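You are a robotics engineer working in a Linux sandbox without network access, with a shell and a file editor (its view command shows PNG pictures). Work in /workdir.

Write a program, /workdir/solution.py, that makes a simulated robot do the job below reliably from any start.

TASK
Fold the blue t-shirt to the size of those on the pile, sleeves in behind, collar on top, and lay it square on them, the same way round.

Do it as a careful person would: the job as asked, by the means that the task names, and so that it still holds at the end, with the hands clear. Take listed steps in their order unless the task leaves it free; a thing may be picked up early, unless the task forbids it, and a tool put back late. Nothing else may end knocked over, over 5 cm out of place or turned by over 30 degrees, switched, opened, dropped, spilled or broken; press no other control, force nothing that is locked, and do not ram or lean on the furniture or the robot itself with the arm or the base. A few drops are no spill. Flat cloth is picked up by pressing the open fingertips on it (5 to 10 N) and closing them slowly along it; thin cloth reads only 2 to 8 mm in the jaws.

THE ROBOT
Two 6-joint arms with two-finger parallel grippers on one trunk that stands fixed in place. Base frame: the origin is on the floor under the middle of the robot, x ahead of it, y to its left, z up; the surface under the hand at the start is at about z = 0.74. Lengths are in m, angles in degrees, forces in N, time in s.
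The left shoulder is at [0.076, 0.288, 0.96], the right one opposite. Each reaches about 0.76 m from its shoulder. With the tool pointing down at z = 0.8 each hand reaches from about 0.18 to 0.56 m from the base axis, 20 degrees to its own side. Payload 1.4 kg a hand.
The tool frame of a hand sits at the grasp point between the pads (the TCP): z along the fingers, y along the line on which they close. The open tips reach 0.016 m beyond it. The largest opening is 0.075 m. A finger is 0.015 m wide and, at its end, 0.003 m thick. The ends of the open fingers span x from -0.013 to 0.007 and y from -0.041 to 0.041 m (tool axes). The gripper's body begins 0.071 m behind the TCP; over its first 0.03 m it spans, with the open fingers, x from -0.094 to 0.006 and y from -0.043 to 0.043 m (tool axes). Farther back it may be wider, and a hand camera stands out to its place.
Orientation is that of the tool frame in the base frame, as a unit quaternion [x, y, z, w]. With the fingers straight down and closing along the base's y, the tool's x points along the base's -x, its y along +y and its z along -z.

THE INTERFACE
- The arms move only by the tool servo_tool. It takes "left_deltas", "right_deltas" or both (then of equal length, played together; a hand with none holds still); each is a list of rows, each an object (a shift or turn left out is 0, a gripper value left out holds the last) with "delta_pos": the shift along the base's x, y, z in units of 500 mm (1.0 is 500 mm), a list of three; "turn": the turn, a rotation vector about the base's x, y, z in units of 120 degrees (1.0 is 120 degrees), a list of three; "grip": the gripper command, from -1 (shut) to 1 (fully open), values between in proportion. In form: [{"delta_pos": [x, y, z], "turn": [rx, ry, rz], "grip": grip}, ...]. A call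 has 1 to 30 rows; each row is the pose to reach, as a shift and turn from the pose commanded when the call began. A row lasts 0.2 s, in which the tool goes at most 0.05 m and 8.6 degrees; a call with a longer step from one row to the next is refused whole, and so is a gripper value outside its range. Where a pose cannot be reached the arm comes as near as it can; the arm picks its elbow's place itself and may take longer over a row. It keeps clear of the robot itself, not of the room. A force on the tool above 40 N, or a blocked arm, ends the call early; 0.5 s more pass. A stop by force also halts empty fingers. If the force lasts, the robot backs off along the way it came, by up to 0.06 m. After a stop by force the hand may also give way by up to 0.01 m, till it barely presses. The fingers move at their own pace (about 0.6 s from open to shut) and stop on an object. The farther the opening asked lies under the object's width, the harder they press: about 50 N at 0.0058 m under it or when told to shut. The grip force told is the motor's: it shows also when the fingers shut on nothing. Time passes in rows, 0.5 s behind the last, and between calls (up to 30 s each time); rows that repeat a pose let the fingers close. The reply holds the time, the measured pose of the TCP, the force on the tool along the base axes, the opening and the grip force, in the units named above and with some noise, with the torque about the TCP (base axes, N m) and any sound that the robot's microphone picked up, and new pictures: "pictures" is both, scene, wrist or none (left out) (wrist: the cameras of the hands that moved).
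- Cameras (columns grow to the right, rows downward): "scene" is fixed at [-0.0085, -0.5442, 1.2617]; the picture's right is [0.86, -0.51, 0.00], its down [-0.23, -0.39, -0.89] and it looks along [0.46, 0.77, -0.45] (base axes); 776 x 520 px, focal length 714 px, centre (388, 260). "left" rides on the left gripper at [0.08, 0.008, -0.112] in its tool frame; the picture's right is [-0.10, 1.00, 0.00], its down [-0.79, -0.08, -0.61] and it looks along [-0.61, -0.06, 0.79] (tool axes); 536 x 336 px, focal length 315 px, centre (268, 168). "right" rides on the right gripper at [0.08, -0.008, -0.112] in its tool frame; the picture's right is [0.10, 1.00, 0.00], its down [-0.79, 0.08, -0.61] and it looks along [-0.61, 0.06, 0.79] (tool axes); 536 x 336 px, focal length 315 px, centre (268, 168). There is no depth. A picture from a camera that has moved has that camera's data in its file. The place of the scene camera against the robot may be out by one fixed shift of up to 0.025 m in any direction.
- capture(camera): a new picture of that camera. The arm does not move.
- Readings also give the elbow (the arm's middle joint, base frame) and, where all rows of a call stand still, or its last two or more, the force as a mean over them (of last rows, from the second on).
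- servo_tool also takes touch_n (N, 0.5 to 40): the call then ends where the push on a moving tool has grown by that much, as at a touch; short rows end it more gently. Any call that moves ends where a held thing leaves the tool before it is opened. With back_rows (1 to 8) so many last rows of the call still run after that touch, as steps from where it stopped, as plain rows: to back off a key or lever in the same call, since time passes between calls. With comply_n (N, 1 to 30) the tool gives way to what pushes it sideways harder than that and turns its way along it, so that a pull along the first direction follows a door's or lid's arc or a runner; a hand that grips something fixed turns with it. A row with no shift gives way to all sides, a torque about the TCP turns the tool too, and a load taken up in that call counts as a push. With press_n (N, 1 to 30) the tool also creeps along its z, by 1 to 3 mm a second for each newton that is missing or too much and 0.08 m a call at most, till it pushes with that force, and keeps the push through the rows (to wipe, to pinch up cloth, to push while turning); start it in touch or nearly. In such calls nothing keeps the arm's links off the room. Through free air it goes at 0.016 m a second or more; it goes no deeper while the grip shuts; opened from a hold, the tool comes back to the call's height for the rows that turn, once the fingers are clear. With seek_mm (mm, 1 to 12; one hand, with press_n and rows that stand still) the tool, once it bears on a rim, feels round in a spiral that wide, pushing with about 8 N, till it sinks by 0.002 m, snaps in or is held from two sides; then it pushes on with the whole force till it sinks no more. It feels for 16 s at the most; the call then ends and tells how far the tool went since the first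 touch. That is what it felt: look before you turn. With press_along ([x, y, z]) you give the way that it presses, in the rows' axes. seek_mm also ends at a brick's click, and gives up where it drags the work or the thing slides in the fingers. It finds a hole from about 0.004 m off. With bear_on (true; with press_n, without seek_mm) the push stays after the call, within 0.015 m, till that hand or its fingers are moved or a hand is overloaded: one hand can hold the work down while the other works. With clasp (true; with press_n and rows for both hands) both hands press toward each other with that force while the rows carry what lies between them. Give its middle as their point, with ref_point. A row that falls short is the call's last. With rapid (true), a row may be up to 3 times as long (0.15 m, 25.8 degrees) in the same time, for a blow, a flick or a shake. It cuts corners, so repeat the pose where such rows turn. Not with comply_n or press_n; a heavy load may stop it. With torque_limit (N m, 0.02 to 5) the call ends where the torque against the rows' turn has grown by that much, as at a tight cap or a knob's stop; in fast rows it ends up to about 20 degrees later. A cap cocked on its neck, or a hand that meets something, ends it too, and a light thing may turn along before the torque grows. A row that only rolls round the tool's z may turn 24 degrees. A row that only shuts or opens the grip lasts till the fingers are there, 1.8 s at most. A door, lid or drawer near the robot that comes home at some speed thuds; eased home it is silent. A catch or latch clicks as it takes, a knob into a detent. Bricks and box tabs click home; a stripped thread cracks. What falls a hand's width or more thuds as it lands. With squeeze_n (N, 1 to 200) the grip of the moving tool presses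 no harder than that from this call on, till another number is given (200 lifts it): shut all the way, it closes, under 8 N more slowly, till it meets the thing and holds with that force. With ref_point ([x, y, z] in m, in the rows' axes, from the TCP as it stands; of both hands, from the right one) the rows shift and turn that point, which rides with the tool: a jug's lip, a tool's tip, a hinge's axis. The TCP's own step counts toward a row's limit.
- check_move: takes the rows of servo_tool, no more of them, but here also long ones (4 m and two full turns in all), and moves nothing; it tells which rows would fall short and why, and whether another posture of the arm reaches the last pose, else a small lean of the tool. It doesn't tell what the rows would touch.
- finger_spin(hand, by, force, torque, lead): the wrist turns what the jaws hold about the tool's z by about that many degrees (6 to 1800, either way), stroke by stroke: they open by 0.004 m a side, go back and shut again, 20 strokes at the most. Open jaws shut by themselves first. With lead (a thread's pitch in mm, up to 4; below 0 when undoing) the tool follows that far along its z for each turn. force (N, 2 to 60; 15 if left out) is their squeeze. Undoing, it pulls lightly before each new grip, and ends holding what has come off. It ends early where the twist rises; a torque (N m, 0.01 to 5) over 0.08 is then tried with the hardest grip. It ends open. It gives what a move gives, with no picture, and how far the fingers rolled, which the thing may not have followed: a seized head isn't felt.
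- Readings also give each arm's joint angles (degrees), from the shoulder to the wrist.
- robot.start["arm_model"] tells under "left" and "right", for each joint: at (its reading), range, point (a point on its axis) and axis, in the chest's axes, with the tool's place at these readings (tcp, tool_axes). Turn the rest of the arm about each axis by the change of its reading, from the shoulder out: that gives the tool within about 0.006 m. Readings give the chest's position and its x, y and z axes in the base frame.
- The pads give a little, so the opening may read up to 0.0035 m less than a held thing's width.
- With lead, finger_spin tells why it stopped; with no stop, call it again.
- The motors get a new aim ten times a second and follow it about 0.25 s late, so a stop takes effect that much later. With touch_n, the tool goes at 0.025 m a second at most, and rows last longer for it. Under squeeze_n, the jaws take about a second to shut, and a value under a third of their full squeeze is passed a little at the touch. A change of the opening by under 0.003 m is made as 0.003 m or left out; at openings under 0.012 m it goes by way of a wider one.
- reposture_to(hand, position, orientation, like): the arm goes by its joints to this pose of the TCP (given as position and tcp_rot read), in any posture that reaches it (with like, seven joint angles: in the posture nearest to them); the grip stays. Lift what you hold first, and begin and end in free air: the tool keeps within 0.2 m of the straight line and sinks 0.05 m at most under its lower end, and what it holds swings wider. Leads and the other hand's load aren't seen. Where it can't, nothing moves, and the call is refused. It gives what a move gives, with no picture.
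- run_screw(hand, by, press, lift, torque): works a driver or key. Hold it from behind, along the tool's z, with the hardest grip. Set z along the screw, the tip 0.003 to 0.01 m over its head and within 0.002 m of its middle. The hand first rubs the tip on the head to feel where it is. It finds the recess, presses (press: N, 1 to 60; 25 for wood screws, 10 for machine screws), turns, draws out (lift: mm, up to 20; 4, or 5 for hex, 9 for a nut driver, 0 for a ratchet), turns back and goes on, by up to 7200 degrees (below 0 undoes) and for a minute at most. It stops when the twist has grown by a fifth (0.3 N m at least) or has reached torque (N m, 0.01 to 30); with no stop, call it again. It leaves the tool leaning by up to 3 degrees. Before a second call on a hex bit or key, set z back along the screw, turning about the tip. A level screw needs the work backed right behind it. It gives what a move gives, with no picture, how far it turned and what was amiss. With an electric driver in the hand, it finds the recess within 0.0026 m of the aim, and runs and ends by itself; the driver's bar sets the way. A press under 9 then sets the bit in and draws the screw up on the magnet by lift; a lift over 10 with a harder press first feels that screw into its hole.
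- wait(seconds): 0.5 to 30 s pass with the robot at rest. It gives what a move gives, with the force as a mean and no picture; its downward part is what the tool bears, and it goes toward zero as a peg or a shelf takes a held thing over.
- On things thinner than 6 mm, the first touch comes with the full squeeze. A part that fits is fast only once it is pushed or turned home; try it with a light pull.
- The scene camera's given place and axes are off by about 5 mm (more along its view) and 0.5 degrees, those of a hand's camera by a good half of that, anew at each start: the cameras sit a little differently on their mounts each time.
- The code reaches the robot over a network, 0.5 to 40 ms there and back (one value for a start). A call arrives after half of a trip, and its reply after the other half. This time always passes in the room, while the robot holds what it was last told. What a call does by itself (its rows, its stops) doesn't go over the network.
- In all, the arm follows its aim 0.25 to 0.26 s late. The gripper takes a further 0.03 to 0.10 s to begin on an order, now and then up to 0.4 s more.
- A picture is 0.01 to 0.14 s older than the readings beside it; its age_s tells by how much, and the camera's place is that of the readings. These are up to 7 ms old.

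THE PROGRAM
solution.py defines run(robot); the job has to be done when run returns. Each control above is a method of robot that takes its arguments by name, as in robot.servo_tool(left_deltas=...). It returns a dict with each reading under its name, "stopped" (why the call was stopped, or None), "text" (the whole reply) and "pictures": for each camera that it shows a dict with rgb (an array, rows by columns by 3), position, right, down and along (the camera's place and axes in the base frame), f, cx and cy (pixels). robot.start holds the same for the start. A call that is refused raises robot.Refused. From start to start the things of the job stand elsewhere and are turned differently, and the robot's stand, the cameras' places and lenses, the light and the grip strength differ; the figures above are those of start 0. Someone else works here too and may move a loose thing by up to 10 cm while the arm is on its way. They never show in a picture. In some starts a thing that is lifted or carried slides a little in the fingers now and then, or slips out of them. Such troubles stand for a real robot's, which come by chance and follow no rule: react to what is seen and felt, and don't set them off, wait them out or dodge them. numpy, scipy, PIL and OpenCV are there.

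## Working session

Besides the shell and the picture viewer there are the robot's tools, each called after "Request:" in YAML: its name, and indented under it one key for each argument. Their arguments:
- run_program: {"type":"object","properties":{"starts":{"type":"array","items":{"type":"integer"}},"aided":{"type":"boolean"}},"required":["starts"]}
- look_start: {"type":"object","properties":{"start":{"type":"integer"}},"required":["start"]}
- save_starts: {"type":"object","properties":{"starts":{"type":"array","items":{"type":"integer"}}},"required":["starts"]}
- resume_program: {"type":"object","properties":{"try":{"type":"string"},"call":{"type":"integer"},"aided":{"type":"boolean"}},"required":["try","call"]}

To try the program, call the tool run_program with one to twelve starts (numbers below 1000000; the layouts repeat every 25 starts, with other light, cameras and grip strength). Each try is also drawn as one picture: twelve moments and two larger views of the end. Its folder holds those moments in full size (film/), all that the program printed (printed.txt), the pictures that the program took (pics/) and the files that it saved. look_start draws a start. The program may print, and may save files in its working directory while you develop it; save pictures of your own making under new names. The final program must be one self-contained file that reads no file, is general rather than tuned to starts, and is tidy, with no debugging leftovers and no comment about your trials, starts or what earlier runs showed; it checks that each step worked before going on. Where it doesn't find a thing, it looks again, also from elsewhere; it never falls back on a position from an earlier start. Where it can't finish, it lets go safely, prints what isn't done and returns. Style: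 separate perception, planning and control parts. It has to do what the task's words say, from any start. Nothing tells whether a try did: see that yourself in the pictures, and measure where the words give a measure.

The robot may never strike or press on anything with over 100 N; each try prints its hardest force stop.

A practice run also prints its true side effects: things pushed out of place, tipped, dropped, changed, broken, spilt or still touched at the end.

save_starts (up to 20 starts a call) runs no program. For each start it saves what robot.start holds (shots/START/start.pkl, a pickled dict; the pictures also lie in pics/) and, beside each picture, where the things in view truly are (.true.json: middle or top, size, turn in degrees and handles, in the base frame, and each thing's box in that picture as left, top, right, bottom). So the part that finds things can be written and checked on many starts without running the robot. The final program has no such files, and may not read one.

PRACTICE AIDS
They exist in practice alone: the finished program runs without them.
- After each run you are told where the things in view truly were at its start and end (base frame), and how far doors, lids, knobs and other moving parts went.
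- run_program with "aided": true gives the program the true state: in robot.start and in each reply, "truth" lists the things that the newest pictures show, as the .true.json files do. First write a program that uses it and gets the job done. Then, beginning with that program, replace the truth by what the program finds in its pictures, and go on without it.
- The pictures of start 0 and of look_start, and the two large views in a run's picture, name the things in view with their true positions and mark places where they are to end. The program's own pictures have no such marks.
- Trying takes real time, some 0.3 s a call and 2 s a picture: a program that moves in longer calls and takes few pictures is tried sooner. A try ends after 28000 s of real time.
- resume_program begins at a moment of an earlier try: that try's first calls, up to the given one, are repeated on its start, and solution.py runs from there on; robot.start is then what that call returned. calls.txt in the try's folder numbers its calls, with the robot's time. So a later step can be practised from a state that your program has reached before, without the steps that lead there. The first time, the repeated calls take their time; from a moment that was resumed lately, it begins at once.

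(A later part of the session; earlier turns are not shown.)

Request:
run_program:
  starts: [53,1012,13,4,15,7,14,1034]
  aided: true

```text
start 53: the program ran to its end; ended at 161 s after 75 calls; force stops 0; side effects: none; picture: runs/033_start53/film.png
truly, at the start (base frame, m): blue t-shirt middle [0.513, 0.104, 0.742], its own corners (two of the hem, then the upper outer ends) [[0.233, 0.159, 0.742], [0.371, -0.144, 0.742], [0.722, -0.078, 0.743], [0.512, 0.381, 0.743]], the middle of its top edge [0.697, 0.188, 0.742], 100% lying open; folded pink t-shirt middle [0.377, -0.335, 0.771], turned -89.0 degrees; folded cream t-shirt middle [0.387, -0.331, 0.75], turned -91.0 degrees; red oak leaf middle [0.332, 0.52, 0.753], turned -90.0 degrees; leaf rest middle [0.375, 0.52, 0.746], turned -90.0 degrees; green salal leaf middle [0.247, 0.52, 0.753], turned -90.0 degrees; yellow beech leaf middle [0.417, 0.52, 0.753], turned -90.0 degrees; press lid middle [0.502, 0.52, 0.758], turned -90.0 degrees
truly, at the end (base frame, m): blue t-shirt middle [0.356, -0.332, 0.793], its own corners (two of the hem, then the upper outer ends) [[0.443, -0.321, 0.784], [0.435, -0.328, 0.783], [0.378, -0.291, 0.782], [0.357, -0.382, 0.797]], the middle of its top edge [0.473, -0.325, 0.783], 28% lying open; folded pink t-shirt middle [0.378, -0.333, 0.771], turned -91.0 degrees; folded cream t-shirt middle [0.388, -0.333, 0.75], turned -91.0 degrees; green salal leaf middle [0.247, 0.52, 0.753], turned -90.0 degrees; red oak leaf middle [0.332, 0.52, 0.753], turned -90.0 degrees; leaf rest middle [0.375, 0.52, 0.746], turned -90.0 degrees
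Not done: the collar does not show in the middle on top

start 1012: the program ran to its end; ended at 188 s after 89 calls; force stops 0; side effects: none; picture: runs/033_start1012/film.png
truly, at the start (base frame, m): blue t-shirt middle [0.417, -0.05, 0.742], its own corners (two of the hem, then the upper outer ends) [[0.173, 0.097, 0.742], [0.2, -0.235, 0.742], [0.552, -0.293, 0.743], [0.511, 0.21, 0.743]], the middle of its top edge [0.619, -0.034, 0.742], 100% lying open; folded pink t-shirt middle [0.327, -0.435, 0.771], turned -89.0 degrees; folded cream t-shirt middle [0.337, -0.431, 0.75], turned -91.0 degrees; leaf rest middle [0.325, 0.42, 0.746], turned -90.0 degrees; yellow beech leaf middle [0.367, 0.42, 0.753], turned -90.0 degrees; press lid middle [0.452, 0.42, 0.758], turned -90.0 degrees
truly, at the end (base frame, m): blue t-shirt middle [0.317, -0.422, 0.795], its own corners (two of the hem, then the upper outer ends) [[0.406, -0.42, 0.792], [0.4, -0.419, 0.783], [0.326, -0.41, 0.782], [0.331, -0.48, 0.8]], the middle of its top edge [0.434, -0.429, 0.788], 27% lying open; folded pink t-shirt middle [0.341, -0.43, 0.771], turned -89.0 degrees; red oak leaf middle [0.282, 0.42, 0.753], turned -90.0 degrees; green salal leaf middle [0.197, 0.42, 0.753], turned -90.0 degrees; leaf rest middle [0.325, 0.42, 0.746], turned -90.0 degrees; folded cream t-shirt middle [0.351, -0.43, 0.75], turned -90.0 degrees; yellow beech leaf middle [0.367, 0.42, 0.753], turned -90.0 degrees; press lid middle [0.452, 0.42, 0.758], turned -90.0 degrees
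Not done: the pile was not found

start 13: the program ran to its end; ended at 166 s after 75 calls; force stops 0; side effects: none; picture: runs/033_start13/film.png
truly, at the start (base frame, m): blue t-shirt middle [0.505, 0.073, 0.742], its own corners (two of the hem, then the upper outer ends) [[0.252, 0.205, 0.742], [0.299, -0.124, 0.742], [0.654, -0.161, 0.743], [0.583, 0.339, 0.743]], the middle of its top edge [0.706, 0.102, 0.742], 100% lying open; folded pink t-shirt middle [0.427, -0.385, 0.771], turned -89.0 degrees; folded cream t-shirt middle [0.437, -0.38, 0.75], turned -91.0 degrees; green salal leaf middle [0.297, 0.47, 0.753], turned -90.0 degrees; red oak leaf middle [0.382, 0.47, 0.753], turned -90.0 degrees; leaf rest middle [0.424, 0.47, 0.746], turned -90.0 degrees; yellow beech leaf middle [0.467, 0.47, 0.753], turned -90.0 degrees
truly, at the end (base frame, m): blue t-shirt middle [0.401, -0.373, 0.793], its own corners (two of the hem, then the upper outer ends) [[0.497, -0.362, 0.783], [0.479, -0.374, 0.783], [0.42, -0.348, 0.783], [0.412, -0.423, 0.795]], the middle of its top edge [0.518, -0.365, 0.783], 29% lying open; folded pink t-shirt middle [0.426, -0.379, 0.771], turned -89.0 degrees; green salal leaf middle [0.297, 0.47, 0.753], turned -90.0 degrees; folded cream t-shirt middle [0.437, -0.378, 0.75], turned -90.0 degrees; red oak leaf middle [0.382, 0.47, 0.753], turned -90.0 degrees; leaf rest middle [0.424, 0.47, 0.746], turned -90.0 degrees
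Not done: the collar does not show in the middle on top

start 4: the program ran to its end; ended at 158 s after 71 calls; force stops 0; side effects: none; picture: runs/033_start4/film.png
truly, at the start (base frame, m): blue t-shirt middle [0.426, 0.023, 0.742], its own corners (two of the hem, then the upper outer ends) [[0.194, 0.189, 0.742], [0.195, -0.144, 0.742], [0.541, -0.229, 0.743], [0.54, 0.276, 0.743]], the middle of its top edge [0.629, 0.023, 0.742], 100% lying open; folded pink t-shirt middle [0.327, -0.435, 0.771], turned -89.0 degrees; folded cream t-shirt middle [0.337, -0.431, 0.75], turned -91.0 degrees; leaf rest middle [0.325, 0.42, 0.746], turned -90.0 degrees; yellow beech leaf middle [0.367, 0.42, 0.753], turned -90.0 degrees
truly, at the end (base frame, m): blue t-shirt middle [0.311, -0.42, 0.793], its own corners (two of the hem, then the upper outer ends) [[0.401, -0.425, 0.784], [0.397, -0.427, 0.783], [0.328, -0.385, 0.782], [0.321, -0.485, 0.795]], the middle of its top edge [0.428, -0.421, 0.783], 27% lying open; folded pink t-shirt middle [0.341, -0.428, 0.771], turned -89.0 degrees; folded cream t-shirt middle [0.352, -0.428, 0.75], turned -90.0 degrees
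Not done: the collar does not show in the middle on top; the folded t-shirt does not match the pile's edges

start 15: the program ran to its end; ended at 160 s after 70 calls; force stops 0; side effects: none; picture: runs/033_start15/film.png
truly, at the start (base frame, m): blue t-shirt middle [0.445, -0.135, 0.742], its own corners (two of the hem, then the upper outer ends) [[0.186, -0.016, 0.742], [0.25, -0.343, 0.742], [0.607, -0.36, 0.743], [0.508, 0.135, 0.743]], the middle of its top edge [0.644, -0.095, 0.742], 100% lying open; folded pink t-shirt middle [0.327, -0.535, 0.771], turned -89.0 degrees; folded cream t-shirt middle [0.337, -0.531, 0.75], turned -91.0 degrees; red oak leaf middle [0.282, 0.32, 0.753], turned -90.0 degrees; leaf rest middle [0.325, 0.32, 0.746], turned -90.0 degrees; yellow beech leaf middle [0.367, 0.32, 0.753], turned -90.0 degrees; green salal leaf middle [0.197, 0.32, 0.753], turned -90.0 degrees; press lid middle [0.452, 0.32, 0.758], turned -90.0 degrees
truly, at the end (base frame, m): blue t-shirt middle [0.315, -0.578, 0.798], its own corners (two of the hem, then the upper outer ends) [[0.395, -0.562, 0.797], [0.406, -0.527, 0.786], [0.358, -0.491, 0.786], [0.319, -0.61, 0.791]], the middle of its top edge [0.428, -0.582, 0.794], 22% lying open; red oak leaf middle [0.282, 0.32, 0.753], turned -90.0 degrees; green salal leaf middle [0.197, 0.32, 0.753], turned -90.0 degrees; leaf rest middle [0.325, 0.32, 0.746], turned -90.0 degrees; yellow beech leaf middle [0.367, 0.32, 0.753], turned -90.0 degrees; press lid middle [0.452, 0.32, 0.758], turned -90.0 degrees; folded pink t-shirt middle [0.342, -0.534, 0.771], turned -89.0 degrees; folded cream t-shirt middle [0.353, -0.536, 0.75], turned -90.0 degrees
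Not done: the t-shirt is not folded on the pile: the t-shirt could not be laid down

start 7: the program ran to its end; ended at 154 s after 72 calls; force stops 0; side effects: none; picture: runs/033_start7/film.png
truly, at the start (base frame, m): blue t-shirt middle [0.431, -0.103, 0.742], its own corners (two of the hem, then the upper outer ends) [[0.182, 0.036, 0.742], [0.22, -0.295, 0.742], [0.574, -0.341, 0.743], [0.516, 0.16, 0.743]], the middle of its top edge [0.633, -0.08, 0.742], 100% lying open; folded pink t-shirt middle [0.377, -0.485, 0.771], turned -89.0 degrees; folded cream t-shirt middle [0.387, -0.481, 0.75], turned -91.0 degrees; green salal leaf middle [0.247, 0.37, 0.753], turned -90.0 degrees; red oak leaf middle [0.332, 0.37, 0.753], turned -90.0 degrees; leaf rest middle [0.375, 0.37, 0.746], turned -90.0 degrees; yellow beech leaf middle [0.417, 0.37, 0.753], turned -90.0 degrees; press lid middle [0.502, 0.37, 0.758], turned -90.0 degrees
truly, at the end (base frame, m): blue t-shirt middle [0.359, -0.469, 0.792], its own corners (two of the hem, then the upper outer ends) [[0.452, -0.473, 0.783], [0.443, -0.479, 0.783], [0.374, -0.433, 0.782], [0.378, -0.529, 0.794]], the middle of its top edge [0.477, -0.476, 0.783], 28% lying open; green salal leaf middle [0.247, 0.37, 0.753], turned -90.0 degrees; red oak leaf middle [0.332, 0.37, 0.753], turned -90.0 degrees; leaf rest middle [0.375, 0.37, 0.746], turned -90.0 degrees; folded pink t-shirt middle [0.386, -0.476, 0.771], turned -90.0 degrees; folded cream t-shirt middle [0.396, -0.477, 0.75], turned -90.0 degrees
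Done: the t-shirt lies folded on the pile.

start 14: the program ran to its end; ended at 170 s after 76 calls; force stops 0; side effects: none; picture: runs/033_start14/film.png
truly, at the start (base frame, m): blue t-shirt middle [0.524, 0.033, 0.742], its own corners (two of the hem, then the upper outer ends) [[0.298, 0.207, 0.742], [0.287, -0.126, 0.742], [0.63, -0.223, 0.743], [0.647, 0.281, 0.743]], the middle of its top edge [0.727, 0.026, 0.742], 100% lying open; red oak leaf middle [0.382, 0.47, 0.753], turned -90.0 degrees; green salal leaf middle [0.297, 0.47, 0.753], turned -90.0 degrees; folded pink t-shirt middle [0.427, -0.385, 0.771], turned -89.0 degrees; leaf rest middle [0.425, 0.47, 0.746], turned -90.0 degrees; folded cream t-shirt middle [0.437, -0.381, 0.75], turned -91.0 degrees; yellow beech leaf middle [0.467, 0.47, 0.753], turned -90.0 degrees; press lid middle [0.552, 0.47, 0.758], turned -90.0 degrees
truly, at the end (base frame, m): blue t-shirt middle [0.399, -0.367, 0.794], its own corners (two of the hem, then the upper outer ends) [[0.491, -0.358, 0.786], [0.485, -0.39, 0.783], [0.424, -0.341, 0.783], [0.408, -0.421, 0.802]], the middle of its top edge [0.515, -0.355, 0.799], 27% lying open; folded pink t-shirt middle [0.42, -0.379, 0.771], turned -90.0 degrees; green salal leaf middle [0.297, 0.47, 0.753], turned -90.0 degrees; folded cream t-shirt middle [0.43, -0.378, 0.75], turned -90.0 degrees; red oak leaf middle [0.382, 0.47, 0.753], turned -90.0 degrees; leaf rest middle [0.425, 0.47, 0.746], turned -90.0 degrees; yellow beech leaf middle [0.467, 0.47, 0.753], turned -90.0 degrees; press lid middle [0.552, 0.47, 0.758], turned -90.0 degrees
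Not done: the collar does not show in the middle on top

start 1034: the program ran to its end; ended at 175 s after 83 calls; force stops 1, the hardest at 40 N; side effects: none; picture: runs/033_start1034/film.png
truly, at the start (base frame, m): blue t-shirt middle [0.457, 0.112, 0.742], its own corners (two of the hem, then the upper outer ends) [[0.218, 0.268, 0.742], [0.233, -0.064, 0.742], [0.583, -0.134, 0.743], [0.56, 0.37, 0.743]], the middle of its top edge [0.66, 0.122, 0.742], 100% lying open; folded pink t-shirt middle [0.377, -0.335, 0.771], turned -89.0 degrees; folded cream t-shirt middle [0.387, -0.33, 0.75], turned -91.0 degrees; leaf rest middle [0.374, 0.52, 0.746], turned -90.0 degrees; yellow beech leaf middle [0.417, 0.52, 0.753], turned -90.0 degrees; press lid middle [0.502, 0.52, 0.758], turned -90.0 degrees
truly, at the end (base frame, m): blue t-shirt middle [0.37, -0.316, 0.794], its own corners (two of the hem, then the upper outer ends) [[0.454, -0.318, 0.787], [0.458, -0.316, 0.783], [0.392, -0.283, 0.782], [0.37, -0.369, 0.791]], the middle of its top edge [0.485, -0.316, 0.783], 27% lying open; folded pink t-shirt middle [0.397, -0.32, 0.771], turned -90.0 degrees; folded cream t-shirt middle [0.408, -0.32, 0.75], turned -90.0 degrees
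Done: the t-shirt lies folded on the pile.
```

```bash
cd /workdir && python dev/fin.py 033 53 1012 13 4 15 7 14 1034; wc -l src/*.py
```

```text
53 NL NR FL FR [[-117, 95], [-122, -83], [92, 89], [91, -85]] neck [96. 10.] top 0.822 over [-15.5   8.5   4.5  -1.5] pile err [-5. -0.] 0.2
1012 NL NR FL FR [[-109, 107], [-131, -55], [92, 86], [106, -50]] neck [93.  1.] top 0.82 over [-0.5 14.5  7.5 -4.5] pile err [-0. -0.] 0.5
13 NL NR FL FR [[-112, 109], [-119, -83], [94, 92], [79, -82]] neck [92. 13.] top 0.826 over [-21.5  11.5  19.5  -1.5] pile err [-1. -4.] 0.2
4 NL NR FL FR [[-113, 104], [-130, -57], [89, 85], [78, -85]] neck [88.  5.] top 0.835 over [-24.5  17.5  13.5 -25.5] pile err [-3.  1.] 0.0
15 no packet
7 NL NR FL FR [[-115, 103], [-130, -62], [97, 80], [76, -88]] neck [90. -0.] top 0.821 over [-21.5  17.5  13.5  -7.5] pile err [-4. -2.] -0.6
14 NL NR FL FR [[-111, 112], [-114, -68], [92, 103], [84, -62]] neck [95. 23.] top 0.829 over [-18.5   5.5  22.5  -4.5] pile err [-1. -0.] 0.1
1034 NL NR FL FR [[-116, 103], [-114, -73], [89, 82], [76, -92]] neck [88.  6.] top 0.826 over [-24.5  11.5  13.5  -4.5] pile err [-3. -0.] -0.6
  140 src/a_geometry.py
  311 src/b_perception.py
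  230 src/c_planning.py
  198 src/d_control.py
  229 src/e_job.py
    1 src/y_vars.py
   62 src/z_hook.py
 1171 total
```

```bash
cd /workdir && cat src/e_job.py
```

```text
# ======================================================================================
# Job
# ======================================================================================

class Job:
    LOOKOUTS = [(0.38, -0.42), (0.42, 0.0), (0.4, -0.22), (0.42, 0.2)]
    GLANCES = [(0, 0), (-0.05, -0.04), (0.04, 0.05)]
    TRIES = 3

    def __init__(self, robot):
        self.calibration = Calibration()
        self.arms = Arms(robot, self.calibration)
        self.first_views = [View(robot.start, hand) for hand in HANDS]
        self.home = self.pile = None        # where the pile belongs, and where it is

    # ---- looking

    def overhead(self, xy):
        hand, other = HANDS if xy[1] > 0.15 else HANDS[::-1]
        self.arms.rest(other)
        self.arms.fly({hand: viewpoint(hand, xy)})
        return self.arms.view(hand)

    def find(self, shape, near=None, wide=True):
        """Look for a shape from overhead: round where it should be, then all over the table."""
        places = [near.world((shape.middle, 0)) + glance for glance in self.GLANCES] if near else []
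        for xy in places + (self.LOOKOUTS if wide else []):
            views = [self.overhead(xy)]
            frame = locate(shape, views, self.calibration, near, adjust=shape is FLAT_SHIRT)
            glimpse = not frame and search(shape, views, self.calibration, near)
            if glimpse and np.linalg.norm(glimpse.world((shape.middle, 0)) - xy) > 0.05:
                views = [self.overhead(glimpse.world((shape.middle, 0)))]
                frame = locate(shape, views, self.calibration, glimpse, adjust=shape is FLAT_SHIRT)
            if frame:
                return frame
        return None

    def need(self, shape, near=None):
        frame = self.find(shape, near)
        if frame is None:
            raise Unfinished(f"{shape.name} was not found")
        return frame

    def approach(self, shape, frame, hover, adjust=False):
        """Bring hands to their hover over a thing, following it till they see it where they expect it."""
        for _ in range(self.TRIES + 1):
            move = hover(frame)
            if not self.arms.fly(move):
                raise Unfinished(f"the way to {shape.name} is blocked")
            seen = locate(shape, [self.arms.view(hand) for hand in move], self.calibration, frame, adjust)
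            if seen and seen.distance(frame) < 0.03:
                return seen
            frame = seen or self.need(shape, frame)
        raise Unfinished(f"{shape.name} could not be seen clearly from close by")

    # ---- handling the cloth

    def take(self, move, opening, wanted):
        """Pinch the cloth with both hands; one that catches too few layers tries again, pressing harder."""
        todo = dict(move)
        self.arms.pinch(todo, opening, 7)
        for force in (8, 9):
            todo = {hand: move[hand] for hand in todo if self.arms.gap(hand) < wanted[hand]}
            if todo:
                self.arms.grip(todo, 0.02)
                self.arms.go(raised(todo, 0.03), step=0.015)
                self.arms.pinch(todo, opening, force)
        return all(map(self.arms.holds, HANDS))

    def fold(self, grip, opening, wanted, carry, lay):
        """Take the cloth, hang it up and lay it down; if it is lost on the way up, put it back."""
        left = self.arms.carry(carry, settle=4) if self.take(grip.move(), opening, wanted) else carry
        if left:
            self.arms.follow(carry[:len(carry) - len(left) + 1][::-1])
            self.arms.let_go()
            return False
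        left = self.arms.carry(lay, settle=1)
        if left and not self.arms.follow(left):
            raise Unfinished("the t-shirt could not be laid down")
        return True

    # ---- steps

    def meet_shirt(self, shirt, *levels):
        """Come down over the flat shirt; its known outline calibrates both arms on the way."""
        for height, span in levels:
            def hover(frame):
                return half_fold_grip(frame, self.calibration)._replace(height=height, span=span).move()

            shirt = self.approach(FLAT_SHIRT, shirt, hover, adjust=True)
        return shirt

    def fold_in_half(self, shirt):
        """Fold the hem half behind the collar half; gives the frame of the half-folded shirt."""
        place = half_fold_place(self.pile)
        for _ in range(self.TRIES):
            shirt = self.meet_shirt(shirt, (0.15, 0.34), (0.05, 2 * HALF_FOLD_GRIP))
            grip = half_fold_grip(shirt, self.calibration)
            if self.fold(grip, 0.06, dict.fromkeys(HANDS, 0.0024), *half_fold_paths(grip, place)):
                self.arms.release(-place.axes[0], 0, 0.05)
                return self.need(HALVED_SHIRT, place.shifted(-RELEASE_DRAG))
            shirt = self.need(FLAT_SHIRT, shirt)
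        raise Unfinished("the t-shirt would not stay in the fingers")

    def fetch_pile(self, halved):
        """Slide the pile to where both hands reach it, and measure it there with each."""
        self.arms.rest("left")
        for attempt in range(self.TRIES):
            self.pile = self.approach(PILE, self.pile, lambda frame: pusher(frame, (0, 1), -0.06, 0.15))
            if attempt == 0:
                self.home = self.pile
            station = pile_station(self.pile, halved)
            if self.arms.push(self.pile, station):
                self.pile = station
            self.pile = self.approach(PILE, self.pile, lambda frame: pile_hover("right", frame))
            if self.pile.local(station.xy)[1] < 0.03:
                return
        raise Unfinished("the pile could not be slid within reach of both hands")

    def pile_views(self):
        """Pictures of the pile from close by: the right hand's, with open and shut fingers, then the left's."""
        self.arms.rest("left")
        self.arms.fly(pile_hover("right", self.pile))
        views = [self.arms.view("right")]
        self.arms.grip(["right"], 0.004)
        views.append(self.arms.view("right"))
        self.arms.rest("right")
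        self.arms.fly(pile_hover("left", self.pile))
        return views + [self.arms.view("left")]

    def measure_pile(self):
        """Locate the pile with both hands at once, so that they agree on its place."""
        for _ in range(self.TRIES):
            seen = locate(PILE, self.pile_views(), self.calibration, self.pile, adjust=True)
            if seen and seen.distance(self.pile) < 0.04:
                self.pile = seen
                return
            self.pile = seen or self.need(PILE, self.pile)
        raise Unfinished("the pile could not be seen clearly from close by")

    def meet_halved_shirt(self, halved):
        """Hover over the half-folded shirt: the right hand finds the fold, the left hand the collar."""
        collar = halved.shifted(COLLAR_ON_HALVED)
        for height in (0.07, 0.07, 0.11, 0.07):
            grip = side_fold_grip(halved.shifted(-0.025), collar.shifted(-0.025), self.calibration)
            hover = grip._replace(height=height).move()
            if self.arms.distance({"left": hover["left"]}) > 0.15:
                self.arms.rest("right")
                self.arms.fly(raised({"left": hover["left"]}, 0.16 - height))
            if not self.arms.fly(hover):
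                raise Unfinished("the way to the half-folded t-shirt is blocked")
            seen = locate(HALVED_SHIRT, [self.arms.view("right")], self.calibration, halved)
            neck = seen and find_collar([self.arms.view("left")], self.calibration, seen.shifted(COLLAR_ON_HALVED),
                                        HALVED_SHIRT.top)
            if neck and seen.distance(halved) < 0.035:
                return side_fold_grip(seen, neck, self.calibration)
            halved = seen or self.need(HALVED_SHIRT, halved)
            collar = halved.shifted(COLLAR_ON_HALVED)
        raise Unfinished("the collar of the half-folded t-shirt was not found")

    def fold_onto_pile(self, halved):
        """Fold both sides behind the front, laying the shirt on the pile as it folds."""
        for _ in range(self.TRIES):
            self.measure_pile()
            grip = self.meet_halved_shirt(halved)
            if self.fold(grip, 0.065, {"left": 0.0036, "right": 0.0026}, *side_fold_paths(grip, self.pile)):
                self.arms.release(self.pile.axes[1], PILE_HEIGHT + 0.003, 0.06)
                return
            halved = self.need(HALVED_SHIRT, halved)
        raise Unfinished("the half-folded t-shirt would not stay in the fingers")

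    def faults(self):
        """What is wrong with the folded shirt on the pile."""
        views = self.pile_views()
        collar = find_collar(views[-1:], self.calibration, self.pile.shifted(COLLAR_ON_PACKET), PACKET_HEIGHT)
        edges = overhang(views, self.calibration, self.pile)
        faults = []
        if collar is None or abs(self.pile.local(collar.xy)[1]) > 0.025:
            faults.append("the collar does not show in the middle on top")
        if edges is None or np.abs(edges).max() > 0.025 or np.abs(edges[::2] + edges[1::2]).max() > 0.025:
            faults.append("the folded t-shirt does not match the pile's edges")
        return faults

    def spot_pile(self):
        """Where the pile is now; once the shirt hides it, the shirt shows its place."""
        for glance in self.GLANCES:
            views = [self.overhead(self.pile.xy + glance)]
            edges = overhang(views, self.calibration, self.pile)
            if edges is not None and np.abs(edges[::2] + edges[1::2]).max() < 0.05:
                return self.pile.shifted(*(edges[::2] - edges[1::2]) / 2)
        return self.need(PILE, self.pile)

    def return_pile(self):
        """Slide the pile back to where it stood."""
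        for attempt in range(self.TRIES + 1):
            course = self.pile.local(self.home.xy)
            if abs(course[1]) < 0.035 or attempt == self.TRIES:
                break
            self.arms.rest("left")
            if self.arms.fly(pusher(self.pile, course, 0.04, 0.12)) and self.arms.push(self.pile, self.home):
                self.pile = self.home
            self.pile = self.spot_pile()
        if np.linalg.norm(course) > 0.05:
            raise Unfinished("the pile is not back in its place")

    def fold_shirt(self):
        shirt = locate(FLAT_SHIRT, self.first_views, Calibration(), adjust=True) or self.need(FLAT_SHIRT)
        shirt = self.meet_shirt(shirt, (0.24, 0.42))
        self.pile = self.need(PILE)
        halved = self.fold_in_half(shirt)
        self.fetch_pile(halved)
        self.fold_onto_pile(halved)
        return self.faults()


def run(robot):
    job, undone = Job(robot), []
    try:
        undone += job.fold_shirt()
    except (Unfinished, robot.Refused) as reason:
        undone.append(f"the t-shirt is not folded on the pile: {reason}")
        job.arms.let_go()
    try:
        if job.home:
            job.return_pile()
    except (Unfinished, robot.Refused) as reason:
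        undone.append(str(reason))
    job.arms.rest("right", "left")
    print("Not done: " + "; ".join(undone) if undone else "Done: the t-shirt lies folded on the pile.")
```

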